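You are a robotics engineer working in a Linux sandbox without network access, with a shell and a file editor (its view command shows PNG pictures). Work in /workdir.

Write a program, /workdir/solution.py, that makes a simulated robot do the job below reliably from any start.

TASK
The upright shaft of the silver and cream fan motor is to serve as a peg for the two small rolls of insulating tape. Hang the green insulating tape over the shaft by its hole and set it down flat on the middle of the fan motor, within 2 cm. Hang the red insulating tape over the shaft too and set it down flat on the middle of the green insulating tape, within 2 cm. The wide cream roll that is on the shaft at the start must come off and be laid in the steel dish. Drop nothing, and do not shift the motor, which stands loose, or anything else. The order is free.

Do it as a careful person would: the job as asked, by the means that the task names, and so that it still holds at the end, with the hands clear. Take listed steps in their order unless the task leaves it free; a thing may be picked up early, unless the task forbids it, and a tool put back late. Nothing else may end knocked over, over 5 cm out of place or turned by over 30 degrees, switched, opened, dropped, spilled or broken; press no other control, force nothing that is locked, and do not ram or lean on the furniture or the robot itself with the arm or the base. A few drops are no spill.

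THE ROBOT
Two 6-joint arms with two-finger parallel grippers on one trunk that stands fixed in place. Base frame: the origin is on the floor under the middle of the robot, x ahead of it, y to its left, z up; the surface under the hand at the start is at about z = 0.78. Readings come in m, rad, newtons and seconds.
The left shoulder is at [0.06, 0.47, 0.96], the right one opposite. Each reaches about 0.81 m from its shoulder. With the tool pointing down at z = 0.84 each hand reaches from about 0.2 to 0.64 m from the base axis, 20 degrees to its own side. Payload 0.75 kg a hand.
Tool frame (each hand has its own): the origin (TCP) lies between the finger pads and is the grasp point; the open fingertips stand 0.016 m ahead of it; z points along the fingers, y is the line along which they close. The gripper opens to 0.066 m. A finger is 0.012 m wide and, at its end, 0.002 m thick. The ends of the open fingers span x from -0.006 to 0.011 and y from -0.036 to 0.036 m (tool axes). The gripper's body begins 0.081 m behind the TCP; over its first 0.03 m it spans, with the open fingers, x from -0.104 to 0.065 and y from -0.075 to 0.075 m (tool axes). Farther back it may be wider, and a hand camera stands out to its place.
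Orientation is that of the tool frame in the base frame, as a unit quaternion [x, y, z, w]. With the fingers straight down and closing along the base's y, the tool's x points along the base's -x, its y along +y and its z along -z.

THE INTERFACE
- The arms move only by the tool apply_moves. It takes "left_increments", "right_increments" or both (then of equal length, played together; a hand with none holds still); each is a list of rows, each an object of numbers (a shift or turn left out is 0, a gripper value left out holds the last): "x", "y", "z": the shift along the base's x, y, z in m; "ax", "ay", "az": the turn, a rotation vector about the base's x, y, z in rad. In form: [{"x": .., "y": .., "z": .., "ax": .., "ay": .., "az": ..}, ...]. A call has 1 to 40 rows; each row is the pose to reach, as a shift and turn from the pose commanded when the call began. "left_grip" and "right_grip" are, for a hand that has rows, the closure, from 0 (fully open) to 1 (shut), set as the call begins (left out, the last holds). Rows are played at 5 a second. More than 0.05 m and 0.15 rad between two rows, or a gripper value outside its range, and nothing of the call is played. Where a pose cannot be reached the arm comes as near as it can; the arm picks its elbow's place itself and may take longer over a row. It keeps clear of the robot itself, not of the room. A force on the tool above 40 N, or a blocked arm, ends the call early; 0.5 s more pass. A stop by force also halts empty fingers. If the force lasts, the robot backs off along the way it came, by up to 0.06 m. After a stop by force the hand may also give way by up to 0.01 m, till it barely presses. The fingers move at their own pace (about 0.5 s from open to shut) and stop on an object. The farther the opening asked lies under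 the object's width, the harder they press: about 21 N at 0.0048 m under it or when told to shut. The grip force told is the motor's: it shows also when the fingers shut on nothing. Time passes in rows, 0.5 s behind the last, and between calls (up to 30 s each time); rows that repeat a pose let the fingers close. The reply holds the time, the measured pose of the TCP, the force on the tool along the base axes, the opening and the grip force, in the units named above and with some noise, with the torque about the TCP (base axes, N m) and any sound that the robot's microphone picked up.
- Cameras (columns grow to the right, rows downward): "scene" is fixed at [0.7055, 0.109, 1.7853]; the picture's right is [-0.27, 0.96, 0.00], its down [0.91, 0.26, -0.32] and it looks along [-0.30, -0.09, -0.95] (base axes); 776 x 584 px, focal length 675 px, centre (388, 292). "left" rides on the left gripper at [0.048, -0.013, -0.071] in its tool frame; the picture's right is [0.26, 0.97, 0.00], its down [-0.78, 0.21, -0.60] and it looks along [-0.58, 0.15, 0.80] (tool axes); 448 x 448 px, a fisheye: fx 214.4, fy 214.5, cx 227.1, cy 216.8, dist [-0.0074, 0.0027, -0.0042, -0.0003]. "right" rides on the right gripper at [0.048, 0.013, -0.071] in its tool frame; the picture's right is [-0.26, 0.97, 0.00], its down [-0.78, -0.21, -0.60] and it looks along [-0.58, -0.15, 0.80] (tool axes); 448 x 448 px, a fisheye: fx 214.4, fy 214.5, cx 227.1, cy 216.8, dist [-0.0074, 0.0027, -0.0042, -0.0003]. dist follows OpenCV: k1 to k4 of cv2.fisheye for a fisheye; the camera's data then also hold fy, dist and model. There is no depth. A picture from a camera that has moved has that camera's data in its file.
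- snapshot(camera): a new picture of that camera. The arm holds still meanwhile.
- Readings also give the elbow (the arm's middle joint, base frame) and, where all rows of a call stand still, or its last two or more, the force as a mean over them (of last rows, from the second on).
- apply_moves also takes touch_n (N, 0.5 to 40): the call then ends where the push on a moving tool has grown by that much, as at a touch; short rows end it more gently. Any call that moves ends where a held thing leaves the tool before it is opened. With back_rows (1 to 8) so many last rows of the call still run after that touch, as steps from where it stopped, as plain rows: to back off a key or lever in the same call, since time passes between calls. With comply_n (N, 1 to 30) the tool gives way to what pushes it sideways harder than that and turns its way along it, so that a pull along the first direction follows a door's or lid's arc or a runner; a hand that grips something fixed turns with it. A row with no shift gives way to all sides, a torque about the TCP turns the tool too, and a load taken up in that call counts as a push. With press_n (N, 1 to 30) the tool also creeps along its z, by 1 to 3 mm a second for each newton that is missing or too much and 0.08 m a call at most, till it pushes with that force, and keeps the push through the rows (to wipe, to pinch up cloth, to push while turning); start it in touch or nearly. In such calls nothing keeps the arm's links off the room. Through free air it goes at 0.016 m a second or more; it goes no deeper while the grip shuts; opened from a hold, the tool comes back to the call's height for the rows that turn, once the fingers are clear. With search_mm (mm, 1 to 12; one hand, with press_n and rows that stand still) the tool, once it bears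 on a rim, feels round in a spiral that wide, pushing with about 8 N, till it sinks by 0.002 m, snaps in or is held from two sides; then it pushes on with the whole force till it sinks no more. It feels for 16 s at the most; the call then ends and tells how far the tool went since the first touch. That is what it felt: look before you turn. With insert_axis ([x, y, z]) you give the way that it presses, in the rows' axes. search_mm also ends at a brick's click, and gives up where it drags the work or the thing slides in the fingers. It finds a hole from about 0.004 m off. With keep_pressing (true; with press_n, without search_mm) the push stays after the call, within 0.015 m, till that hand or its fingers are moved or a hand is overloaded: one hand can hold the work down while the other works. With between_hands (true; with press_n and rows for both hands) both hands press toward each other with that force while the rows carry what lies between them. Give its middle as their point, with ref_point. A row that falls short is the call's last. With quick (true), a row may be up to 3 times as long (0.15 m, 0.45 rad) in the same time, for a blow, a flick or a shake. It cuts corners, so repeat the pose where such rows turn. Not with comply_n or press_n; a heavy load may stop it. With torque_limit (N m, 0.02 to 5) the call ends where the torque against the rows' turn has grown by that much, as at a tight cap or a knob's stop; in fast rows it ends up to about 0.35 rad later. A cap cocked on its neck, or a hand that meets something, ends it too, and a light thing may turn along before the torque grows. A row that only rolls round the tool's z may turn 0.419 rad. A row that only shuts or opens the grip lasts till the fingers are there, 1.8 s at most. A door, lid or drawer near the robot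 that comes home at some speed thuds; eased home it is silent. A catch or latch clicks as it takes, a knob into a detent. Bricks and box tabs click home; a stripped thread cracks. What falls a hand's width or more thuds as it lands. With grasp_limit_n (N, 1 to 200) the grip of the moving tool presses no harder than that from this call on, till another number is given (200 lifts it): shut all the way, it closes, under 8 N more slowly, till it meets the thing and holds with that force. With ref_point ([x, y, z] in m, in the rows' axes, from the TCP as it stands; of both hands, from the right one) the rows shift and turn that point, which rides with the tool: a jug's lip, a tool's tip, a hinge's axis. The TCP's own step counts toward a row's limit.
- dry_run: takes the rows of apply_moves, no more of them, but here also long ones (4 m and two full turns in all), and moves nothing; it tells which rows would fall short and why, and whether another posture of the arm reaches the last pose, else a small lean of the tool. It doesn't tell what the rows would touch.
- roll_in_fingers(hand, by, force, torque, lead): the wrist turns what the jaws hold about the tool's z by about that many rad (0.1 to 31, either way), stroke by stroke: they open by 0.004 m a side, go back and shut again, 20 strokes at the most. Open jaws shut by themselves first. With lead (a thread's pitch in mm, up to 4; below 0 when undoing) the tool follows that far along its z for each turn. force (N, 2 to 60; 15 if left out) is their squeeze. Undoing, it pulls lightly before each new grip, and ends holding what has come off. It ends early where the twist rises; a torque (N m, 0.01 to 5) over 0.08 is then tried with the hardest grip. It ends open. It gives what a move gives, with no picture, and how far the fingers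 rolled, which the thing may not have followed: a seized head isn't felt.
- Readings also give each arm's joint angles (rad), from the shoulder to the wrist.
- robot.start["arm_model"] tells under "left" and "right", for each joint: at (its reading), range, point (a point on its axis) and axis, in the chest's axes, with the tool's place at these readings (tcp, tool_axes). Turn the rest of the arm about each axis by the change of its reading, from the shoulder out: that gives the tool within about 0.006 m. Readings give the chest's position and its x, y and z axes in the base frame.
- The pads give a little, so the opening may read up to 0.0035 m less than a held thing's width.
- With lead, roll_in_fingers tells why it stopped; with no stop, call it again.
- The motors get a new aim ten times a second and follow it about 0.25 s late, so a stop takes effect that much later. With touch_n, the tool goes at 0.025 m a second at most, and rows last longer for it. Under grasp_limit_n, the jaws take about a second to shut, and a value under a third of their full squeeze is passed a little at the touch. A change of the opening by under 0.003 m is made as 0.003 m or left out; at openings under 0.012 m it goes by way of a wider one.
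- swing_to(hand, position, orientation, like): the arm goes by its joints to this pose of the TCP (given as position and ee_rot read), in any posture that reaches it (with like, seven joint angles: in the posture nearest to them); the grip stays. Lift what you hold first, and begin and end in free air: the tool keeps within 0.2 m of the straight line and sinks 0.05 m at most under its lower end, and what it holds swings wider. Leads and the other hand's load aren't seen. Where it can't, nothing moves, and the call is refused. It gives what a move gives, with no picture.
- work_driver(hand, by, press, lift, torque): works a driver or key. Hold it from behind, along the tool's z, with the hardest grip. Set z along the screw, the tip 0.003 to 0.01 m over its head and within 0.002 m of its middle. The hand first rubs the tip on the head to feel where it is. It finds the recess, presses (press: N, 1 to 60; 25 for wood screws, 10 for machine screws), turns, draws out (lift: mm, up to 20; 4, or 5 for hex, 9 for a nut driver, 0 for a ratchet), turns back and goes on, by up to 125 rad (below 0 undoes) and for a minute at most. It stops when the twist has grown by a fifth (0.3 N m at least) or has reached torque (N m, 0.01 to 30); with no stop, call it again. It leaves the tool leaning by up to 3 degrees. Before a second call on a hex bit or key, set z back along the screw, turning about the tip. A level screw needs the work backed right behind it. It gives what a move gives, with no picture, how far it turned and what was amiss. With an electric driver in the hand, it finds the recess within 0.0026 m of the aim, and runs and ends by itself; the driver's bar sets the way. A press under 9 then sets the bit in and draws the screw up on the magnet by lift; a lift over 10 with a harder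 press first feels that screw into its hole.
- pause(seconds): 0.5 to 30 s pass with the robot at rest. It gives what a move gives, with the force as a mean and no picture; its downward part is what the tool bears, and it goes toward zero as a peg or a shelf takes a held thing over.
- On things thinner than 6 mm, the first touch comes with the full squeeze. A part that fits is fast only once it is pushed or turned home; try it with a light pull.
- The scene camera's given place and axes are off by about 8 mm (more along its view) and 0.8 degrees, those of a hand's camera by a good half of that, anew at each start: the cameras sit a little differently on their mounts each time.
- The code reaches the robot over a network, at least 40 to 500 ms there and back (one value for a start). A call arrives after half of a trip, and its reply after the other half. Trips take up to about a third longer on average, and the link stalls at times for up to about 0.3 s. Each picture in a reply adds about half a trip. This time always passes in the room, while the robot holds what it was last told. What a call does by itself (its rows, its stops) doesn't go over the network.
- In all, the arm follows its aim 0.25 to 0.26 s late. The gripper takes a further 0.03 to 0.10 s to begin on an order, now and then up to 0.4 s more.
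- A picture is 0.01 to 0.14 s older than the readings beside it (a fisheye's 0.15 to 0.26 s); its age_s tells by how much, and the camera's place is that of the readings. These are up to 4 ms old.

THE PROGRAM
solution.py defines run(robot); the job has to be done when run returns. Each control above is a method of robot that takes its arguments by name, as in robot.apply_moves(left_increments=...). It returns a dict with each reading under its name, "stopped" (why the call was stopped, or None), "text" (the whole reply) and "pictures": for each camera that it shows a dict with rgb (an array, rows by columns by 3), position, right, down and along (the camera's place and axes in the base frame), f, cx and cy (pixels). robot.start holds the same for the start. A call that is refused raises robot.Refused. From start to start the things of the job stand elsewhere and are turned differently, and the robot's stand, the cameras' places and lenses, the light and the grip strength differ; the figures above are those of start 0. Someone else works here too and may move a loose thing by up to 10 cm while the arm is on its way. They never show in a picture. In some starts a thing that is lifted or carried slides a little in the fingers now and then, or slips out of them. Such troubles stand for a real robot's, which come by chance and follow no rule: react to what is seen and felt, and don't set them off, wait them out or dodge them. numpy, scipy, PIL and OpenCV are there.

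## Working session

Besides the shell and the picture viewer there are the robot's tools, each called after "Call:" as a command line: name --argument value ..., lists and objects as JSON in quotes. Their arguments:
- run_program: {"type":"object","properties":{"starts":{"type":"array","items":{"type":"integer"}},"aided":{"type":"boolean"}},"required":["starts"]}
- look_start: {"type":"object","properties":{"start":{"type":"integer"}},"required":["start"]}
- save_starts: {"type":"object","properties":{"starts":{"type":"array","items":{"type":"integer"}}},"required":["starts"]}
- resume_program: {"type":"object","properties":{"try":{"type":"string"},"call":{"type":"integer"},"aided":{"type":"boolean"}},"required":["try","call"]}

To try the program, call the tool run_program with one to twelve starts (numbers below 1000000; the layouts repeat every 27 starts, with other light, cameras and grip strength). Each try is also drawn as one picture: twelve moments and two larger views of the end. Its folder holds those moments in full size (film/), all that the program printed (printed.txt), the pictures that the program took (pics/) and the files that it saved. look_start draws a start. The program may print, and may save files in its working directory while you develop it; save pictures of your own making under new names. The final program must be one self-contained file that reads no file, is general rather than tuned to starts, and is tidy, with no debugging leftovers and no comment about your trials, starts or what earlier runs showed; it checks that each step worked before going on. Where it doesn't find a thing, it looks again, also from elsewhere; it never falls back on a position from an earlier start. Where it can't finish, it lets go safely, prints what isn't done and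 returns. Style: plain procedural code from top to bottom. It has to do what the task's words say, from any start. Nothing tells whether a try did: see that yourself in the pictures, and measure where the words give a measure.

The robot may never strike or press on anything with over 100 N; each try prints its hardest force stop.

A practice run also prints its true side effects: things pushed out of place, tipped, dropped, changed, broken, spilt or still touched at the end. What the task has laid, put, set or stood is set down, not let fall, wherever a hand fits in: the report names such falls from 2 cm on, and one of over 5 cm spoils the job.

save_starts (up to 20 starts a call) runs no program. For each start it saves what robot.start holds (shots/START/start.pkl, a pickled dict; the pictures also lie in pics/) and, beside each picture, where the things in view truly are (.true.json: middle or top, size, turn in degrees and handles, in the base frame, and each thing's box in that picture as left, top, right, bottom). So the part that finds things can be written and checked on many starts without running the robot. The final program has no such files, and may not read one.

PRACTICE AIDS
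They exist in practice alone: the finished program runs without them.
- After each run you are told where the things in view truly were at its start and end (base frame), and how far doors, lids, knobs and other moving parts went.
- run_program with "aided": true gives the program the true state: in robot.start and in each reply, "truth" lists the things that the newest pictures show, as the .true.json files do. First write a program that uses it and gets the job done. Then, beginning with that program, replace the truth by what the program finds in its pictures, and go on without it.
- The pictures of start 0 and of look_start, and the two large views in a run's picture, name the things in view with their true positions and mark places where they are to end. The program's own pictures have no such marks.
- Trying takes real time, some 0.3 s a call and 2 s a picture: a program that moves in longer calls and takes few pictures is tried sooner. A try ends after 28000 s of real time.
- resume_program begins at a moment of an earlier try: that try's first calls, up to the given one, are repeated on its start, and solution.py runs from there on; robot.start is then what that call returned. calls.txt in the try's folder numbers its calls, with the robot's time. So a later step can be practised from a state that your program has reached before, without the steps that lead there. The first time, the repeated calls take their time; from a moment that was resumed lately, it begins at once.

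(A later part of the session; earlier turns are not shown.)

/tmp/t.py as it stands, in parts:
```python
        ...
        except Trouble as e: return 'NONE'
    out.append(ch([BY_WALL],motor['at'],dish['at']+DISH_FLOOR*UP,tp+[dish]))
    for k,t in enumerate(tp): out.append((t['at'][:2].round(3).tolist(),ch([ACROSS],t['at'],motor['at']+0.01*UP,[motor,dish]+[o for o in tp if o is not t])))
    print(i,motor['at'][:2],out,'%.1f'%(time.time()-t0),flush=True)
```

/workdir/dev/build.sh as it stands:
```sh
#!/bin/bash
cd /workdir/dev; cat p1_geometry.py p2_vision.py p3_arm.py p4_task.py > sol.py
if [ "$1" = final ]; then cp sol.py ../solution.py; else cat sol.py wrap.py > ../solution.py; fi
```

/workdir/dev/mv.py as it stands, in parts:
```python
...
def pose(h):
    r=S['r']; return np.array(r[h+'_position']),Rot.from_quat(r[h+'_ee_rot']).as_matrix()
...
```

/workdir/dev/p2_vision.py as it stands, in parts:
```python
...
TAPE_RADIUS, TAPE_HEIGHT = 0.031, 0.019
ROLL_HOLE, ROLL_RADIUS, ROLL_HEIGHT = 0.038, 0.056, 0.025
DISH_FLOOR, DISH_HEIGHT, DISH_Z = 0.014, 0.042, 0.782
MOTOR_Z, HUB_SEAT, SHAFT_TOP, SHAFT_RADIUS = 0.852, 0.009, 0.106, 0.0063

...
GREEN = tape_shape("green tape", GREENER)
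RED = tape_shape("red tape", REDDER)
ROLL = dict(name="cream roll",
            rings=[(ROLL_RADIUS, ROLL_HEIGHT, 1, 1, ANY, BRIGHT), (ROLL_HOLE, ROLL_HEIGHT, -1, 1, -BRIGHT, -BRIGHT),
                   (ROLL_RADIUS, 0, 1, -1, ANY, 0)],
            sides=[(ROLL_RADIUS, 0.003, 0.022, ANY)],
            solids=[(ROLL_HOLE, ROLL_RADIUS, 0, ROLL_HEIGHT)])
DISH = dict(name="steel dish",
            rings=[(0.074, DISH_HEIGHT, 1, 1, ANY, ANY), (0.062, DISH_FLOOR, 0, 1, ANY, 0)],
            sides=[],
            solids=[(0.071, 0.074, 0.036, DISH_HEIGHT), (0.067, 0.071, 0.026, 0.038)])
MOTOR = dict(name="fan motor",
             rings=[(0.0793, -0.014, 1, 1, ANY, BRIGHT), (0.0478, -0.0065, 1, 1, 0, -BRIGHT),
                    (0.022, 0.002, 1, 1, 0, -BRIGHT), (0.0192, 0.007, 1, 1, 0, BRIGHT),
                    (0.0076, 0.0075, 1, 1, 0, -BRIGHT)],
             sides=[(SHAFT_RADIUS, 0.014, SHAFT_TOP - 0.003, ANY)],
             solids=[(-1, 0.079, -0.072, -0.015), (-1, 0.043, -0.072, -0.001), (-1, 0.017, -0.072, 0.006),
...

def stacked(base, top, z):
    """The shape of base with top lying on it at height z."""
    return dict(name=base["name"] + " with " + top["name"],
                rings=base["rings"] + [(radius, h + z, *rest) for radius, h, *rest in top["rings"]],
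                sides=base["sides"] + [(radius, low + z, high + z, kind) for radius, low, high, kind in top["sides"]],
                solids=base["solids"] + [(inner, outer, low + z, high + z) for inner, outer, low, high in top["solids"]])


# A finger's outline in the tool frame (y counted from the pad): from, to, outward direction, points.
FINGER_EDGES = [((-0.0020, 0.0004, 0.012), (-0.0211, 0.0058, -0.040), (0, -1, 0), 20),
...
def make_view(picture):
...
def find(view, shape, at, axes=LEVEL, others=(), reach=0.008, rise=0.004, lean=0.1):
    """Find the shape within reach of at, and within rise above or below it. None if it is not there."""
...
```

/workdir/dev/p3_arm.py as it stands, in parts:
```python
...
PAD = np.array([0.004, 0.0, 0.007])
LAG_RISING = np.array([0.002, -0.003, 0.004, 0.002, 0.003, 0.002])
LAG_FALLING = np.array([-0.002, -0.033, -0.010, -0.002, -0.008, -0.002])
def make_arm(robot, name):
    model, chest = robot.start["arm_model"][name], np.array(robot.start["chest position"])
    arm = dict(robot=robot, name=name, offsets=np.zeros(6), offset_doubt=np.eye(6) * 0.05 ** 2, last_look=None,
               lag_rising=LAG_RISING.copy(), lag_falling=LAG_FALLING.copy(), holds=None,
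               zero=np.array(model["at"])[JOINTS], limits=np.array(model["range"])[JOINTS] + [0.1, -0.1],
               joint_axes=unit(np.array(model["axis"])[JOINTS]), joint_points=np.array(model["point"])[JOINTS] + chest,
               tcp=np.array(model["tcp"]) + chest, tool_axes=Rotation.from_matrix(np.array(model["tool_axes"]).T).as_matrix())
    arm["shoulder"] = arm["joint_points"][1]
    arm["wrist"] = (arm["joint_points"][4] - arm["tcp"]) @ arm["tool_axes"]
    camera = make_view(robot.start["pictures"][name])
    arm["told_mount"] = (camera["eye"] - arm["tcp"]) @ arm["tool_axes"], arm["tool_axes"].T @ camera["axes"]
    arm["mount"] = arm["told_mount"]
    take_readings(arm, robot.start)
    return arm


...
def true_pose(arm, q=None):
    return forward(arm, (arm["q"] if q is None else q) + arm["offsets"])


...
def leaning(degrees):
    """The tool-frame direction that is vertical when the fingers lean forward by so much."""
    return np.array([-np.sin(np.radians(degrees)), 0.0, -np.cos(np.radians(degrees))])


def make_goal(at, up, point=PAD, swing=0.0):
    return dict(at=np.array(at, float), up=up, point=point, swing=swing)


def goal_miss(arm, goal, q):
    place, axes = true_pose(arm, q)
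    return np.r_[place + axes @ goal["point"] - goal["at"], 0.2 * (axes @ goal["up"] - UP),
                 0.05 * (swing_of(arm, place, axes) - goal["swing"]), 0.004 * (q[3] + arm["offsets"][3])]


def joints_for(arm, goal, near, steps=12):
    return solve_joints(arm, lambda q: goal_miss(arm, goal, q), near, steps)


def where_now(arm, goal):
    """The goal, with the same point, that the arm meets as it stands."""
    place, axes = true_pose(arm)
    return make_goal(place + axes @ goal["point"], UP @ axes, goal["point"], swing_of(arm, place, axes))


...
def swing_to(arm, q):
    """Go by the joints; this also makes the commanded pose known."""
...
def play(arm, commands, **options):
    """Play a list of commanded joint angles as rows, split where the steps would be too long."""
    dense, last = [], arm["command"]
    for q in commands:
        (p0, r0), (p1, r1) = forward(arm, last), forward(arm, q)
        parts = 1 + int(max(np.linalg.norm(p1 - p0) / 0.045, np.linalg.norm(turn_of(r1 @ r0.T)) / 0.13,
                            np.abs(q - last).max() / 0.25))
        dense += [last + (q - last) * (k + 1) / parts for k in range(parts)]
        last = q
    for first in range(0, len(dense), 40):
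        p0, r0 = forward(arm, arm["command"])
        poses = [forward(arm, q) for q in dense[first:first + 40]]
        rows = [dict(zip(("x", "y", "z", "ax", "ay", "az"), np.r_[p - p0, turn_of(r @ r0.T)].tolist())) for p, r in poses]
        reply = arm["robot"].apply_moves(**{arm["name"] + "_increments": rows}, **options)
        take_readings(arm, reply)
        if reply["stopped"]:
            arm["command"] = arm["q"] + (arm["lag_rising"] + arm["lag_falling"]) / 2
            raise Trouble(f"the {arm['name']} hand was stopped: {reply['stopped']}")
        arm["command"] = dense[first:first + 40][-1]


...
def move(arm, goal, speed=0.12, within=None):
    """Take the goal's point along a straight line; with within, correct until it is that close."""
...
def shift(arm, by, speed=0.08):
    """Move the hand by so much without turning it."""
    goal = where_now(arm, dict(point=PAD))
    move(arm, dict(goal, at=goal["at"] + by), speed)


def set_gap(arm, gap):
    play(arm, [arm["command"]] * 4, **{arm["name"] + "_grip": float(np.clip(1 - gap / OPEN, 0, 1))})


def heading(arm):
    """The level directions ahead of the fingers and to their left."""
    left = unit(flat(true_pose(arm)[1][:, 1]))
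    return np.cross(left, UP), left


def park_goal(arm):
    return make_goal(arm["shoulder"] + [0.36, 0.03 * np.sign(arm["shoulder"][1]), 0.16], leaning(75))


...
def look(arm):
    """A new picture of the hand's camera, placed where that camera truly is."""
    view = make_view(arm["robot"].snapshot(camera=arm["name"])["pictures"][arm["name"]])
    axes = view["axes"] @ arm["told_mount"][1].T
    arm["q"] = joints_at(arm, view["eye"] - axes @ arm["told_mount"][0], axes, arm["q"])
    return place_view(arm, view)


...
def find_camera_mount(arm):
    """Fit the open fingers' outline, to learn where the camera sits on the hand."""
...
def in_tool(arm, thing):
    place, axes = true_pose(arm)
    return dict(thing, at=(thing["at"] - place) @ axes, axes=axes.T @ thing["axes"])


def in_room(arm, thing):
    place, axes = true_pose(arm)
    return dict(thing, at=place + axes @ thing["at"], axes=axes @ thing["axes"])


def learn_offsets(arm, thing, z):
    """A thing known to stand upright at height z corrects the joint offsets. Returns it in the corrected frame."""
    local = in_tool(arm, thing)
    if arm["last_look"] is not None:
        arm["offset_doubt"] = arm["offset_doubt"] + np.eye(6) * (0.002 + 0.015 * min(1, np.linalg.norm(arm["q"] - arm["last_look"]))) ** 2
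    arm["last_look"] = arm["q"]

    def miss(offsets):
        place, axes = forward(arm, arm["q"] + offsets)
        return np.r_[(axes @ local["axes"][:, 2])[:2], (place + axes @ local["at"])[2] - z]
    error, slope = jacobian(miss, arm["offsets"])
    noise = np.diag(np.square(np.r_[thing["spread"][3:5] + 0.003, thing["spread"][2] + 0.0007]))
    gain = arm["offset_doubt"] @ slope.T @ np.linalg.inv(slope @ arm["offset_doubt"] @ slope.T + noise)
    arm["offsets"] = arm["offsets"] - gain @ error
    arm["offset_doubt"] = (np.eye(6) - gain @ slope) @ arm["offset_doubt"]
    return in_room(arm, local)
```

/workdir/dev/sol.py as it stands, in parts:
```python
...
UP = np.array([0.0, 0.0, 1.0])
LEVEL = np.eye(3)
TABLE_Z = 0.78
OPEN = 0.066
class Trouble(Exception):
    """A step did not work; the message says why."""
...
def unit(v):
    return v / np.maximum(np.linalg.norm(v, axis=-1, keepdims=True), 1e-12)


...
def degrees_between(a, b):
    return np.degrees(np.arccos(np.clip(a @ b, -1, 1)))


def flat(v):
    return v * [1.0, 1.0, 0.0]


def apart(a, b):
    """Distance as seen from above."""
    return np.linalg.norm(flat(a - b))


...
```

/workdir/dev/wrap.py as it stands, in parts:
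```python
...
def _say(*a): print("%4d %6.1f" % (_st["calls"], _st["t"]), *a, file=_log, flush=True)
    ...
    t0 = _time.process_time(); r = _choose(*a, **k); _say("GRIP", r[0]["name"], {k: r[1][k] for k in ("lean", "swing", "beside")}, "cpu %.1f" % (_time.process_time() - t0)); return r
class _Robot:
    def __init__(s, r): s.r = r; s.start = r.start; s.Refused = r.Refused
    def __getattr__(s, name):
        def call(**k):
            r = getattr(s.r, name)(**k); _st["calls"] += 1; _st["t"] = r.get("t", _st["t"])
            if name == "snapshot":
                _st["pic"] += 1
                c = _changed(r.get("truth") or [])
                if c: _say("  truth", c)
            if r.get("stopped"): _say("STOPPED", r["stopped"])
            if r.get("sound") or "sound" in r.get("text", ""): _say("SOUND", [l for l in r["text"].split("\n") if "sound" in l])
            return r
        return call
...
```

View /workdir/runs/013_start12/pics/000_scene.png

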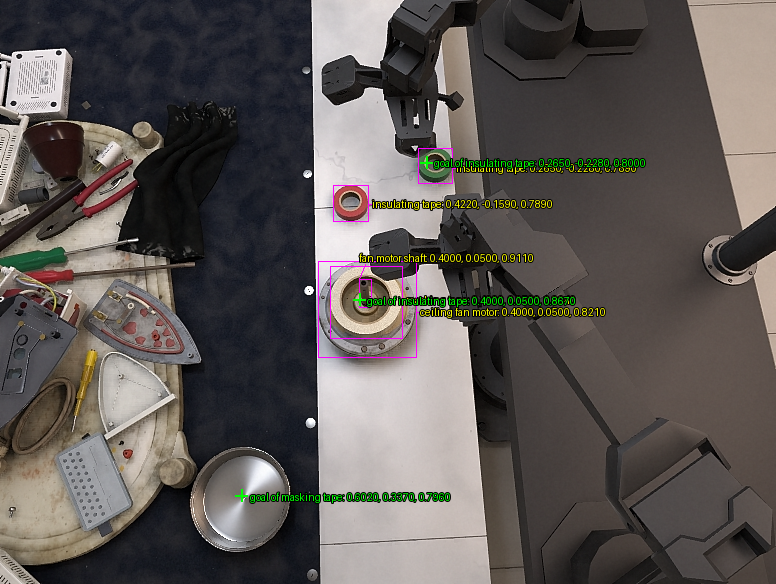

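View /workdir/runs/013_start12/pics/000_right.png

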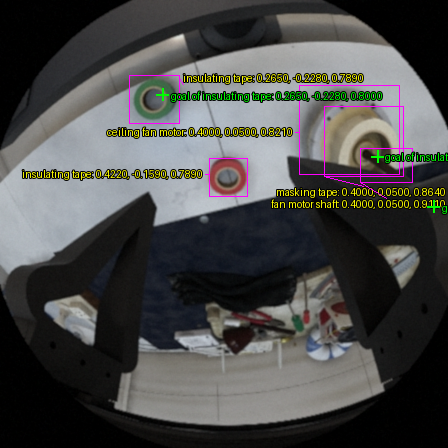

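```bash
cd /workdir/dev; cp p4_task.py p4_old.txt
python - <<'E'
import re
s=open('p2_vision.py').read()
s=s.replace("0.852, 0.009, 0.106, 0.0063","0.852, 0.0105, 0.106, 0.0063")
a=s.index("\n\ndef stacked"); b=s.index("# A finger's outline")
s=s[:a]+'''MOTOR_UNDER_TAPE = dict(MOTOR, solids=MOTOR["solids"] + [(-1, TAPE_RADIUS + 0.004, 0, HUB_SEAT + TAPE_HEIGHT)])

'''+s[b:]
open('p2_vision.py','w').write(s)
s=open('p3_arm.py').read()
s=s.replace('''    arm = dict(robot=robot, name=name, offsets=np.zeros(6), offset_doubt=np.eye(6) * 0.05 ** 2, last_look=None,
               lag_rising=LAG_RISING.copy(), lag_falling=LAG_FALLING.copy(), holds=None,''','''    arm = dict(robot=robot, name=name, offsets=np.zeros(6), last_look=None, holds=None, parked=False,
               lag_rising=LAG_RISING.copy(), lag_falling=LAG_FALLING.copy(), command=None,''')
s=s.replace('''    if arm["last_look"] is not None:
        arm["offset_doubt"] = arm["offset_doubt"] + np.eye(6) * (0.002 + 0.015 * min(1, np.linalg.norm(arm["q"] - arm["last_look"]))) ** 2
''','''    if arm["last_look"] is None:
        arm["offset_doubt"] = np.eye(6) * 0.05 ** 2
    else:
        arm["offset_doubt"] += np.eye(6) * (0.002 + 0.015 * min(1, np.linalg.norm(arm["q"] - arm["last_look"]))) ** 2
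''')
s=s.replace('''    dense, last = [], arm["command"]
''','''    dense, last, arm["parked"] = [], arm["command"], False
''')
open('p3_arm.py','w').write(s)
E
cat > p4_task.py <<'E'
def sight(arm, shape, at, reach=0.012):
    """Look at what the hand holds, and for a shape that rests near at. Returns the shape as found, or None."""
    view = look(arm)
    others = [see_held(arm, view)] if arm["holds"] else []
    rise = 0.04 if arm["last_look"] is None else min(reach / 6, 0.016) + 0.004
    return find(view, shape, at, LEVEL, others, reach, rise, 3 * rise)


def still_holding(arm):
    if arm["holds"] and arm["gap"] < 0.5 * arm["grip"]["width"]:
        arm["holds"] = None
    return bool(arm["holds"])


def see_held(arm, view):
    """Measure how the held thing sits in the fingers now."""
    guess = in_room(arm, arm["holds"])
    shape, at, axes = guess["shape"], guess["at"], guess["axes"]
    if not still_holding(arm):
        raise Trouble(f"the {shape['name']} has slipped out of the fingers")
    thing = find(view, shape, at, axes, (), 0.012, 0.01, 0.2) or find(view, shape, at, axes, (), 0.025, 0.025, 0.4)
    if not thing:
        raise Trouble(f"the {shape['name']} is not seen in the fingers")
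    arm["holds"] = in_tool(arm, thing)
    return thing


def search(arm, shape, at, reach, goals):
    """Look for a shape from one goal after the other, until it is found."""
    for goal in goals:
        move(arm, goal, 0.1, 0.006)
        thing = sight(arm, shape, at, reach)
        if thing:
            return learn_offsets(arm, thing, at[2])
    raise Trouble(f"the {arm['name']} hand does not find the {shape['name']}")


def close_in(arm, thing, z, goal_for, speed, within):
    """Go to a goal that hangs on a thing's place and look again, until the picture shows the hand there."""
    for _ in range(4):
        move(arm, goal_for(thing["at"]), speed, within)
        again = sight(arm, thing["shape"], thing["at"])
        if not again:
            raise Trouble(f"the {thing['shape']['name']} is no longer where it was")
        thing = learn_offsets(arm, again, z)
        if np.linalg.norm(goal_miss(arm, goal_for(thing["at"]), arm["q"])[:3]) < 2 * within:
            break
    return thing


# ---------------------------------------------------------------- choosing a grip
# A grip says how far the fingers open to take and to let go, how thick the thing is between them, and where the pads
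# go: so far behind and beside its middle, and so high over its underside. On the way there the hand stops and looks
# at stations (farther behind, higher, how exactly). The lean and the swing are chosen for each case.
ACROSS = dict(opening=OPEN, loose=OPEN, width=2 * TAPE_RADIUS, behind=0.0, beside=0.0, height=0.0145,
              stations=[(0.05, 0.10, 0.006), (0.04, 0.04, 0.004), (0.036, 0.002, 0.0012), (0, 0, 0.0016)])
BY_WALL = dict(opening=0.036, loose=0.024, width=ROLL_RADIUS - ROLL_HOLE, behind=0.007, beside=0.049, height=0.02,
               stations=[(0.07, 0.12, 0.006), (0.025, 0.065, 0.004), (0.005, 0.025, 0.0016), (0, 0, 0.0016)])
LEANS, SWINGS = (32, 36, 40, 44, 48, 52), (0, 35, -35, 50, -50, 70, -70, 90, -90, 105, -105, 120, -120, 135)
TRAVEL_Z, CARRY_Z = 1.02, 0.985
STAND_FRONT, STAND_TOP = 0.225, 0.925
ARM_LENGTH = 0.606


def grip_goal(grip, at, back=0.0, high=0.0):
    up = leaning(grip["lean"])
    point = PAD + (grip["behind"] + back) * np.cross([0, 1, 0], up) - [0, grip["beside"], 0]
    return make_goal(at + (grip["height"] + high) * UP, up, point, np.radians(grip["swing"]))


def hand_balls(gap):
    """Balls (x, y, z, radius in the tool frame) that cover the fingers, the cameras and the wrist."""
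    half = [(0.004, gap / 2 + 0.002, 0.01, 0.006), (0, gap / 2 + 0.009, -0.015, 0.014), (0, gap / 2 + 0.017, -0.045, 0.024),
            (0.012, 0.058, -0.094, 0.023), (-0.012, 0.058, -0.094, 0.023),
            (0.05, 0.013, -0.08, 0.025), (-0.08, 0, -0.1, 0.035),
            (0, 0, -0.11, 0.045), (0, 0, -0.16, 0.04), (0, 0, -0.2, 0.04)]
    return np.vstack([half, np.multiply(half, [1, -1, 1, 1])])


def free_room(arm, q, gap, obstacles):
    """The least distance between the hand and the robot's stand or any of the obstacles."""
    place, axes = true_pose(arm, q)
    balls = hand_balls(gap)
    centres = place + balls[:, :3] @ axes.T
    beyond = [(centres[:, 0] - STAND_FRONT, centres[:, 2] - STAND_TOP)]
    for thing in obstacles:
        local = centres - thing["at"]
        beyond += [(np.hypot(local[:, 0], local[:, 1]) - outer, local[:, 2] - top) for _, outer, _, top in thing["shape"]["solids"]]
    return np.min(np.linalg.norm(np.maximum(beyond, 0), axis=1) - balls[:, 3])


def reaching(arm, goal):
    """The joint angles for a goal, and how far that stretches the arm (1 where it is straight or falls short)."""
    way = goal["at"] - arm["shoulder"]
    q = np.array([np.arctan2(way[1], way[0]) * arm["joint_axes"][0, 2], 0.0, 1.6, 0.0, 0.9, 0.0])
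    for part in (dict(goal, at=flat(goal["at"]) + TRAVEL_Z * UP), goal):
        q = joints_for(arm, part, q, 20)
    place, axes = true_pose(arm, q)
    stretch = np.linalg.norm(place + axes @ arm["wrist"] - arm["shoulder"]) / ARM_LENGTH
    return q, stretch if np.linalg.norm(goal_miss(arm, goal, q)) < 0.015 else 1.0


def room_on_the_way(arm, grip, at, obstacles):
    """The least free room at the grip's stations; below 0 if the hand would touch or cannot reach."""
    room = np.inf
    for back, high, _ in grip["stations"][::-1]:
        if room > 0:
            q, stretch = reaching(arm, grip_goal(grip, at, back, high))
            room = min(room, free_room(arm, q, grip["opening"], obstacles)) if stretch < 0.99 else -1
    return room


def choose_grip(arms, grip, at, seat, obstacles):
    """The plainest arm, lean and swing that reach the thing and its seat, and leave the hand enough room."""
    best = (0, None, None)
    for arm in sorted(arms, key=lambda arm: apart(at, arm["shoulder"])):
        costs = {}
        for lean in LEANS:
            over = [grip_goal(dict(grip, lean=lean, swing=0), flat(place) + CARRY_Z * UP) for place in (at, seat)]
            stretch = max(reaching(arm, goal)[1] for goal in over)
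            if stretch < 0.99:
                costs[lean] = abs(lean - 37) + 400 * max(0, stretch - 0.93)
        for swing in SWINGS:
            for lean in sorted(costs, key=costs.get)[:4]:
                chosen = dict(grip, lean=lean, swing=swing)
                room = room_on_the_way(arm, chosen, at, obstacles)
                if room > 0.012:
                    return arm, chosen
                if room > best[0]:
                    best = (room, arm, chosen)
    if not best[1]:
        raise Trouble("no hand can take it where it lies")
    return best[1:]


# ---------------------------------------------------------------- taking and placing

def rise(arm, z):
    by = z - where_now(arm, dict(point=PAD))["at"][2]
    if by > 0.005:
        shift(arm, by * UP)


def go_over(arm, grip, thing):
    """Go to the grip's first station from above, and find the thing from there."""
    at = thing["at"]
    first = grip_goal(grip, at, *grip["stations"][0][:2])
    over = dict(first, at=flat(first["at"]) + TRAVEL_Z * UP)
    if arm["parked"]:
        move(arm, dict(over, swing=0.0), 0.15)
    rise(arm, TRAVEL_Z - 0.02)
    if abs(where_now(arm, over)["swing"] - over["swing"]) > 0.2:
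        move(arm, over)
    set_gap(arm, grip["opening"])
    return search(arm, thing["shape"], at, 0.06, [first, grip_goal(grip, at, 0.1, TRAVEL_Z - at[2])])


def take(arms, grip, thing, seat, obstacles):
    """Choose a hand, close in on the thing station by station, and grip it. Returns the arm."""
    z = thing["at"][2]
    arm, grip = choose_grip(arms, grip, thing["at"], seat, obstacles)
    thing = go_over(arm, grip, thing)
    view = look(arm)
    obstacles = [find(view, other["shape"], other["at"], LEVEL, [thing], 0.04, 0.008, 0.03) or other
                 for other in obstacles if apart(other["at"], thing["at"]) < 0.25]
    if room_on_the_way(arm, grip, thing["at"], obstacles) < 0.005:
        arm, grip = choose_grip([arm], grip, thing["at"], seat, obstacles)
        thing = go_over(arm, grip, thing)
    arm["grip"] = grip
    for back, high, within in grip["stations"][1:]:
        thing = close_in(arm, thing, z, lambda at: grip_goal(grip, at, back, high), 0.04 + high, within)
    set_gap(arm, 0)
    if abs(arm["gap"] - grip["width"]) > 0.005:
        set_gap(arm, grip["opening"])
        raise Trouble(f"the fingers did not close properly on the {thing['shape']['name']}")
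    arm["holds"], arm["taken_from"] = in_tool(arm, thing), thing["at"]
    see_held(arm, look(arm))
    return arm


def held_goal(arm, at, swing=0.0):
    """The goal that puts the underside of the held thing level at this place."""
    up = arm["holds"]["axes"][:, 2]
    if min(degrees_between(up, leaning(lean)) for lean in (38, 47)) > 12:
        raise Trouble(f"the {arm['holds']['shape']['name']} has turned too far in the fingers")
    return make_goal(at, up, arm["holds"]["at"], swing)


def lift(arm):
    """Raise the held thing straight up until it clears the shaft, and bring the hand into the arm's plane."""
    start = where_now(arm, dict(point=arm["holds"]["at"]))
    for z in [start["at"][2] + 0.04] * int(start["at"][2] < CARRY_Z - 0.06) + [CARRY_Z]:
        move(arm, held_goal(arm, flat(start["at"]) + z * UP, start["swing"]), 0.07, 0.006)
        see_held(arm, look(arm))
    if abs(start["swing"]) > 0.2:
        move(arm, held_goal(arm, flat(start["at"]) + CARRY_Z * UP))
        see_held(arm, look(arm))


def lower_onto(arm, step, at):
    """Carry the held thing over the step's base near at, and lower it until it rests there. Returns the base."""
    def goal_for(middle, back, left, high):
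        ahead = unit(flat(middle - arm["shoulder"]))
        return held_goal(arm, middle - back * ahead + left * np.cross(UP, ahead) + (step["seat"] + high) * UP)

    base = search(arm, step["base"], at, 0.13,
                  [goal_for(at, back, left, CARRY_Z - at[2] - step["seat"]) for back, left in step["views"]])
    if apart(base["at"], at) > 0.04:
        move(arm, goal_for(base["at"], *step["views"][0], CARRY_Z - at[2] - step["seat"]))
    for back, left, high, within in step["stations"]:
        base = close_in(arm, base, at[2], lambda middle: goal_for(middle, back, left, high), 0.06, within)
    for depth in (0.003, 0.005, 0.007):
        move(arm, goal_for(base["at"], back, left, -depth), 0.03)
        base = sight(arm, step["base"], base["at"]) or base
        if (in_room(arm, arm["holds"])["at"] - base["at"])[2] < step["seat"] + 0.002:
            return base
    raise Trouble(f"the {step['thing']['name']} does not come down on the {step['base']['name']}")


def let_go(arm):
    """Open the fingers and leave by the grip's stations, as far as the last but one."""
    set_gap(arm, arm["grip"]["loose"])
    arm["holds"] = None
    way = [-back * heading(arm)[0] + high * UP for back, high, _ in arm["grip"]["stations"][:0:-1]]
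    for by in np.diff(way, axis=0):
        shift(arm, by, 0.05)


def lies_right(arm, step, base):
    """Whether the hand's camera shows the step's thing flat on its seat; it looks from two places if need be."""
    for by in (0, 0.03):
        shift(arm, by * (UP - heading(arm)[0]))
        view = look(arm)
        thing = find(view, step["thing"], base["at"] + step["seat"] * UP, LEVEL, [base], 0.02, 0.01, 0.1)
        if thing:
            base = find(view, base["shape"], base["at"], LEVEL, [thing], 0.012, 0.006, 0.02) or base
            if (apart(thing["at"], base["at"]) < step["within"] and degrees_between(thing["axes"][:, 2], base["axes"][:, 2]) < 5
                    and abs((thing["at"] - base["at"])[2] - step["seat"]) < 0.005):
                return True
    return False


def get_clear(arm):
    """After a mishap: go straight up, and make sure of the commanded pose."""
    arm["last_look"] = None
    rise(arm, TRAVEL_Z - 0.02)
    swing_to(arm, arm["command"])


def put_back(arm):
    """Set the held thing down where it was taken, and let go."""
    grip, held, at = arm["grip"], arm["holds"], arm["taken_from"]
    up = leaning(grip["lean"])
    lowest_edge = held["shape"]["solids"][0][1] * np.linalg.norm(np.cross(up, held["axes"][:, 2]))
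    over = make_goal(flat(at) + CARRY_Z * UP, up, held["at"])
    for goal in (over, dict(over, swing=np.radians(grip["swing"]))):
        move(arm, goal, 0.1, 0.004)
    for high in (0.04, 0):
        move(arm, dict(goal, at=at + (lowest_edge + high) * UP), 0.05, 0.003)
    let_go(arm)


def park(arm):
    """Put down whatever the hand still holds, and take the arm to its side, out of the scene camera's way."""
    if arm["parked"]:
        return
    if arm["command"] is not None:
        if still_holding(arm):
            get_clear(arm)
            put_back(arm)
        rise(arm, TRAVEL_Z - 0.02)
        here = where_now(arm, dict(point=PAD))
        if abs(here["swing"]) > 0.2:
            move(arm, dict(here, swing=0.0))
    swing_to(arm, joints_for(arm, park_goal(arm), np.array([0, -0.5, 2.3, 0, 0.1, 0]), 30))
    arm["parked"] = True


# ---------------------------------------------------------------- the job
# A step puts a thing on a base, its underside at the height of the seat and its middle within so much of the base's.
# The base is sought from the views (behind, to the left); the stations are (behind, to the left, higher, how exactly).

def tape_step(tape, base, seat, words):
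    return dict(thing=tape, grip=ACROSS, base=base, seat=seat, on_motor=seat, within=0.009, words=words,
                views=[(0.04, 0), (0.09, -0.06), (0.09, 0.06)],
                stations=[(0, 0, SHAFT_TOP + 0.02 - seat, 0.002), (0, 0, SHAFT_TOP - 0.02 - seat, 0.003),
                          (0, 0, 0.03, 0.002), (0, 0, 0.007, 0.0015)])


STEPS = [dict(thing=ROLL, grip=BY_WALL, base=DISH, seat=DISH_FLOOR, on_motor=0.0, within=0.015,
              words="the cream roll is not laid in the steel dish",
              views=[(0.08, -0.08), (0.02, -0.05), (0.14, -0.02)],
              stations=[(0.05, -0.04, 0.1, 0.005), (0.02, -0.015, 0.055, 0.003), (0, -0.002, 0.035, 0.002),
                        (0, -0.002, 0.008, 0.0015)]),
         tape_step(GREEN, MOTOR, HUB_SEAT, "the green tape does not lie on the motor, over the shaft"),
         tape_step(RED, MOTOR_UNDER_TAPE, HUB_SEAT + TAPE_HEIGHT, "the red tape does not lie on the green one, over the shaft")]
SOUGHT = [(RED, 0.82), (GREEN, 0.82), (ROLL, 0.82), (MOTOR, MOTOR_Z), (DISH, DISH_Z)]


def at_height(thing, z):
    """Where a roughly seen thing is if it rests at height z: along the line of sight."""
    ray = thing["seen_at"] - thing["seen_from"]
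    return thing["seen_from"] + ray * (z - thing["seen_from"][2]) / ray[2]


def note_things(view, middle, reach, lean, seen, names):
    """Search a picture for the named things that are not yet in seen, and add them."""
    for shape, z in SOUGHT:
        if shape["name"] in names and shape["name"] not in seen:
            thing = find(view, shape, middle + z * UP, LEVEL, list(seen.values()), reach, 0.04, lean)
            if thing:
                seen[shape["name"]] = dict(thing, seen_at=thing["at"], seen_from=view["eye"])


def survey(robot, arms, things, needed):
    """Bring things up to date with the scene camera, and with the hands' cameras where a needed one doesn't show."""
    seen = {}
    scene = make_view(robot.snapshot(camera="scene")["pictures"]["scene"])
    note_things(scene, np.array([0.45, 0, 0]), 0.45, 0.02, seen, [shape["name"] for shape, _ in SOUGHT])
    for arm in arms:
        for y in np.array([0.75, 0.2]) * arm["shoulder"][1]:
            if set(needed) - set(seen):
                move(arm, make_goal([0.38, y, 1.06], leaning(10)), 0.15)
                note_things(look(arm), np.array([0.47, y, 0]), 0.25, 0.12, seen, needed)
        park(arm)
    things.update(seen)
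    for name in sorted(set(needed) - set(seen)):
        raise Trouble(f"the {name} is not seen anywhere")
    for base, z in ((MOTOR, MOTOR_Z), (DISH, DISH_Z)):
        if base["name"] in seen:
            seen[base["name"]]["at"] = at_height(seen[base["name"]], z)
    for step in STEPS:
        thing = seen.get(step["thing"]["name"])
        if thing:
            thing.update(at=at_height(thing, TABLE_Z), on=None)
            for base, z in ((DISH, DISH_Z + DISH_FLOOR), (MOTOR, MOTOR_Z + step["on_motor"])):
                if base["name"] in things and apart(at_height(thing, z), things[base["name"]]["at"]) < 0.06:
                    thing.update(at=at_height(thing, z), on=base["name"])
    return seen


def do_step(arms, step, things):
    """Take the step's thing from wherever it lies, set it on its base and check how it lies there."""
    thing, at = things[step["thing"]["name"]], things[step["base"]["name"]]["at"]
    obstacles = [other for name, other in things.items()
                 if other is not thing and not (thing["on"] and thing["on"] in (name, other.get("on")))]
    grip = dict(step["grip"], opening=step["grip"]["loose"]) if thing["on"] == DISH["name"] else step["grip"]
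    arm = take(arms, grip, thing, at + step["seat"] * UP, obstacles)
    for tries_left in (2, 1, 0):
        try:
            lift(arm)
            base = lower_onto(arm, step, at)
            break
        except Trouble as trouble:
            if not (tries_left and still_holding(arm)):
                raise
            print(f"Trying again, because {trouble}.")
            get_clear(arm)
    let_go(arm)
    if not lies_right(arm, step, base):
        raise Trouble(f"the {step['thing']['name']} does not lie flat on its seat")


def run(robot):
    arms = [make_arm(robot, "left"), make_arm(robot, "right")]
    things, done, mishaps = {}, [False] * len(STEPS), 0
    for arm in arms:
        park(arm)
        find_camera_mount(arm)
    while mishaps < 8:
        try:
            for arm in arms:
                park(arm)
            step = None if all(done) else STEPS[done.index(False)]
            seen = survey(robot, arms, things, [step["thing"]["name"], step["base"]["name"]] if step else [])
            for k, earlier in enumerate(STEPS):
                thing = seen.get(earlier["thing"]["name"])
                if done[k] and thing and thing["on"] != earlier["base"]["name"]:
                    done[k] = False
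                    raise Trouble(earlier["words"] + " any more")
            if not step:
                break
            do_step(arms, step, things)
            done[done.index(False)] = True
        except (Trouble, robot.Refused) as trouble:
            print(f"Starting the step afresh, because {trouble}.")
            mishaps += 1
            for arm in arms:
                arm["last_look"] = None
    for arm in arms:
        try:
            park(arm)
        except (Trouble, robot.Refused) as trouble:
            print(f"The {arm['name']} hand is not clear: {trouble}.")
    for step, is_done in zip(STEPS, done):
        if not is_done:
            print(f"Not done: {step['words']}.")
    if all(done):
        print("Done: the cream roll lies in the dish, the green tape on the motor and the red tape on the green one.")
E
python - <<'E'
s=open('/workdir/dev/wrap.py').read()
s=s.replace('''class _Robot:''','''_print = print
def print(*a, **k):
    if "file" in k: return _print(*a, **k)
    _say("PRINT", *a); _print(*a, **k)
class _Robot:''')
open('/workdir/dev/wrap.py','w').write(s)
E
./build.sh; sed -i 's/\[BY_WALL\]/BY_WALL/; s/\[ACROSS\]/ACROSS/' /tmp/t.py; python /tmp/t.py
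```

```text
0 [0.45 0.05] [('l', 36, 0, 143), ([0.425, -0.264], ('r', 40, 0, 24)), ([0.5, -0.122], ('r', 40, 0, 17))] 0.8
1 [0.45 0.05] [('l', 36, 0, 143), ([0.309, -0.15], ('r', 40, 70, 19)), ([0.504, -0.106], ('r', 40, 0, 34))] 1.3
2 [0.45 0.05] [('l', 36, 0, 117), ([0.312, -0.182], ('r', 40, 70, 13)), ([0.498, -0.158], ('r', 40, 0, 39))] 1.4
3 [0.45 0.05] [('l', 36, 0, 143), ([0.368, -0.218], ('r', 40, 35, 15)), ([0.471, -0.124], ('r', 36, 0, 16))] 1.1
4 [0.4  0.05] [('l', 36, 0, 97), ([0.365, -0.246], ('r', 32, 35, 15)), ([0.453, -0.088], ('r', 36, 0, 18))] 1.1
5 [0.5  0.05] [('l', 36, 0, 147), ([0.426, -0.237], ('r', 44, 0, 17)), ([0.543, -0.088], ('r', 48, 0, 12))] 1.1
6 [0.45 0.1 ] [('l', 36, 0, 136), ([0.328, -0.064], ('r', 48, 50, 21)), ([0.495, -0.043], ('r', 48, 0, 30))] 1.5
7 [0.45 0.1 ] [('l', 36, 0, 136), ([0.347, -0.116], ('r', 40, 35, 13)), ([0.497, -0.082], ('r', 48, 0, 12))] 1.2
8 [0.45 0.05] [('l', 36, 0, 96), ([0.375, -0.136], ('r', 36, 0, 12)), ([0.485, -0.079], ('r', 40, 35, 17))] 1.1
9 [0.45 0.05] [('l', 36, 0, 143), ([0.341, -0.175], ('r', 40, 50, 13)), ([0.505, -0.095], ('r', 40, 0, 19))] 1.2
10 [0.45 0.  ] [('l', 36, 0, 119), ([0.384, -0.31], ('r', 32, 0, 12)), ([0.486, -0.134], ('r', 40, 0, 12))] 1.4
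11 [0.45 0.05] [('l', 36, 0, 143), ([0.375, -0.148], ('r', 40, 35, 33)), ([0.489, -0.091], ('r', 36, 0, 15))] 1.1
12 [0.4  0.05] [('l', 36, 0, 97), ([0.265, -0.228], ('r', 44, 120, 13)), ([0.422, -0.159], ('r', 36, 0, 22))] 2.1
13 [0.45 0.1 ] [('l', 36, 0, 104), ([0.326, -0.185], ('r', 48, 70, 20)), ([0.503, -0.067], ('r', 48, 0, 30))] 1.6
14 [0.4 0. ] [('l', 36, 0, 100), ([0.328, -0.287], ('r', 36, 90, 30)), ([0.445, -0.18], ('r', 36, 0, 16))] 1.8
15 [0.5  0.05] [('l', 36, 0, 87), ([0.382, -0.186], ('r', 48, 35, 27)), ([0.556, -0.123], ('r', 44, 0, 16))] 1.3
16 [0.5  0.05] [('l', 36, 0, 128), ([0.373, -0.159], ('r', 48, 35, 23)), ([0.547, -0.127], ('r', 48, 0, 18))] 1.2
17 [0.45 0.  ] [('l', 36, 0, 146), ([0.388, -0.159], ('r', 36, 0, 23)), ([0.496, -0.14], ('r', 36, 0, 14))] 1.3
18 [0.45 0.1 ] [('l', 36, 0, 130), ([0.385, -0.147], ('r', 40, 0, 13)), ([0.491, -0.079], ('r', 44, 35, 15))] 1.5
19 [0.45 0.  ] [('l', 36, 0, 144), ([0.395, -0.232], ('r', 36, 0, 20)), ([0.489, -0.147], ('r', 36, 0, 14))] 0.8
20 [0.5 0.1] [('l', 36, 0, 147), ([0.445, -0.117], ('r', 52, 0, 35)), ([0.535, -0.061], ('r', 48, 70, 12))] 1.7
21 [0.45 0.1 ] [('l', 36, 0, 136), ([0.383, -0.186], ('r', 48, 35, 28)), ([0.488, -0.051], ('r', 40, 35, 17))] 1.7
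22 [0.45 0.1 ] [('l', 36, 0, 136), ([0.362, -0.125], ('r', 48, 35, 20)), ([0.472, -0.103], ('r', 48, 35, 12))] 1.4
23 [0.5 0. ] [('l', 36, 0, 125), ([0.399, -0.232], ('r', 36, 0, 23)), ([0.529, -0.206], ('r', 36, 0, 16))] 1.2
24 [0.4  0.05] [('l', 36, 0, 97), ([0.377, -0.273], ('r', 36, 35, 19)), ([0.423, -0.163], ('r', 36, 0, 16))] 1.0
25 [0.5 0.1] [('l', 36, 0, 133), ([0.441, -0.127], ('r', 52, 0, 30)), ([0.542, -0.047], ('r', 48, 50, 13))] 1.6
26 [0.5  0.05] [('l', 36, 0, 157), ([0.388, -0.161], ('r', 40, 0, 13)), ([0.551, -0.099], ('r', 40, 0, 16))] 1.4
```

Call:
run_program --starts '[0,1,12]' --aided true

```text
start 0: the program ran to its end; ended at 343 s after 152 calls; force stops 0; side effects: none; picture: runs/014_start0/film.png
truly, at the start (base frame, m): masking tape middle [0.45, 0.05, 0.864], turned -90.0 degrees; screw dish top [0.621, 0.303, 0.796], turned 114.0 degrees; insulating tape middle [0.425, -0.264, 0.789], turned -132.0 degrees; ceiling fan motor middle [0.45, 0.05, 0.821], turned -90.0 degrees; insulating tape middle [0.5, -0.122, 0.789], turned -178.0 degrees; fan motor shaft middle [0.45, 0.05, 0.911], turned to -0.0 degrees (shut 0.0, open 360.0); steel parts dish middle [0.621, 0.303, 0.803], turned 114.0 degrees
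truly, at the end (base frame, m): masking tape middle [0.619, 0.302, 0.808], turned -70.0 degrees; screw dish top [0.621, 0.303, 0.796], turned 114.0 degrees; insulating tape middle [0.452, 0.051, 0.872], turned -110.0 degrees; ceiling fan motor middle [0.45, 0.05, 0.821], turned -90.0 degrees; insulating tape middle [0.452, 0.051, 0.891], turned 165.0 degrees; test socket switch middle [0.623, -0.723, 0.834], turned to -9.0 degrees (shut -9.0, open 9.0); steel parts dish middle [0.621, 0.303, 0.803], turned 114.0 degrees; router supply switch middle [0.623, -0.785, 0.834], turned to -9.0 degrees (shut -9.0, open 9.0)
truly, parts that move: fan motor shaft turns from 0 (shut) to 360 (open) degrees: -0 at the start, -0 to -0 on the way, -0 at the end; test socket switch turns from -9 (shut) to 9 (open) degrees: -9 at the start, -9 to -9 on the way, -9 at the end; router supply switch turns from -9 (shut) to 9 (open) degrees: -9 at the start, -9 to -9 on the way, -9 at the end; bit case lid turns from 0 (shut) to 165 (open) degrees: -0 at the start, -0 to -0 on the way, -0 at the end; large fibre router front antenna turns from 4 (shut) to 95 (open) degrees: 4.4 at the start, 4.4 to 4.4 on the way, 4.4 at the end; pliers handle turns from 0 (shut) to 32 (open) degrees: 0 at the start, 0 to 0 on the way, 0 at the end
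Starting the step afresh, because the red tape is no longer where it was.
Done: the cream roll lies in the dish, the green tape on the motor and the red tape on the green one.

start 1: the program ran to its end; ended at 332 s after 153 calls; force stops 0; side effects: none; picture: runs/014_start1/film.png
truly, at the start (base frame, m): masking tape middle [0.45, 0.05, 0.864], turned -90.0 degrees; screw dish top [0.594, 0.331, 0.796], turned -174.0 degrees; insulating tape middle [0.309, -0.15, 0.789], turned 72.0 degrees; ceiling fan motor middle [0.45, 0.05, 0.821], turned -90.0 degrees; insulating tape middle [0.504, -0.106, 0.789], turned -89.0 degrees; fan motor shaft middle [0.45, 0.05, 0.911], turned to -0.0 degrees (shut 0.0, open 360.0)
truly, at the end (base frame, m): masking tape middle [0.593, 0.331, 0.808], turned -68.0 degrees; screw dish top [0.594, 0.331, 0.796], turned -174.0 degrees; insulating tape middle [0.451, 0.054, 0.872], turned 64.0 degrees; ceiling fan motor middle [0.45, 0.05, 0.821], turned -90.0 degrees; insulating tape middle [0.451, 0.052, 0.891], turned -76.0 degrees; steel parts dish middle [0.594, 0.331, 0.803], turned -174.0 degrees; test socket switch middle [0.623, -0.723, 0.834], turned to -9.0 degrees (shut -9.0, open 9.0)
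truly, parts that move: fan motor shaft turns from 0 (shut) to 360 (open) degrees: -0 at the start, -0 to -0 on the way, -0 at the end; test socket switch turns from -9 (shut) to 9 (open) degrees: -9 at the start, -9 to -9 on the way, -9 at the end; steel terminal screw turns from 0 (shut) to 1080 (open) degrees: 0 at the start, 0 to 0 on the way, 0 at the end; brass terminal screw turns from 0 (shut) to 1080 (open) degrees: 360 at the start, 360 to 360 on the way, 360 at the end; bit case lid turns from 0 (shut) to 165 (open) degrees: -0 at the start, -0 to -0 on the way, -0 at the end; large fibre router front antenna turns from 4 (shut) to 95 (open) degrees: 4.4 at the start, 4.4 to 4.4 on the way, 4.4 at the end; pliers handle turns from 0 (shut) to 32 (open) degrees: 0 at the start, 0 to 0 on the way, 0 at the end
Starting the step afresh, because the green tape is no longer where it was.
Done: the cream roll lies in the dish, the green tape on the motor and the red tape on the green one.

start 12: the program ran to its end; ended at 289 s after 147 calls; force stops 0; side effects: none; picture: runs/014_start12/film.png
truly, at the start (base frame, m): masking tape middle [0.4, 0.05, 0.864], turned -90.0 degrees; screw dish top [0.602, 0.337, 0.796], turned -2.0 degrees; insulating tape middle [0.265, -0.228, 0.789], turned -112.0 degrees; ceiling fan motor middle [0.4, 0.05, 0.821], turned -90.0 degrees; insulating tape middle [0.422, -0.159, 0.789], turned 60.0 degrees; fan motor shaft middle [0.4, 0.05, 0.911], turned to -0.0 degrees (shut 0.0, open 360.0)
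truly, at the end (base frame, m): masking tape middle [0.603, 0.336, 0.808], turned -65.0 degrees; screw dish top [0.602, 0.337, 0.796], turned -2.0 degrees; insulating tape middle [0.401, 0.05, 0.872], turned -168.0 degrees; ceiling fan motor middle [0.4, 0.05, 0.821], turned -90.0 degrees; insulating tape middle [0.4, 0.05, 0.891], turned 74.0 degrees; test socket switch middle [0.573, -0.723, 0.834], turned to -9.0 degrees (shut -9.0, open 9.0); steel parts dish middle [0.602, 0.337, 0.803], turned -2.0 degrees; router supply switch middle [0.573, -0.785, 0.834], turned to -9.0 degrees (shut -9.0, open 9.0)
truly, parts that move: fan motor shaft turns from 0 (shut) to 360 (open) degrees: -0 at the start, -0 to -0 on the way, 0 at the end; test socket switch turns from -9 (shut) to 9 (open) degrees: -9 at the start, -9 to -9 on the way, -9 at the end; router supply switch turns from -9 (shut) to 9 (open) degrees: -9 at the start, -9 to -9 on the way, -9 at the end; steel terminal screw turns from 0 (shut) to 1080 (open) degrees: 0 at the start, 0 to 0 on the way, 0 at the end; brass terminal screw turns from 0 (shut) to 1080 (open) degrees: 360 at the start, 360 to 360 on the way, 360 at the end; bit case lid turns from 0 (shut) to 165 (open) degrees: -0 at the start, -0 to -0 on the way, -0 at the end; large fibre router front antenna turns from 4 (shut) to 95 (open) degrees: 4.4 at the start, 4.4 to 4.4 on the way, 4.4 at the end; pliers handle turns from 0 (shut) to 32 (open) degrees: 0 at the start, 0 to 0 on the way, 0 at the end
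Starting the step afresh, because the green tape is no longer where it was.
Done: the cream roll lies in the dish, the green tape on the motor and the red tape on the green one.
```

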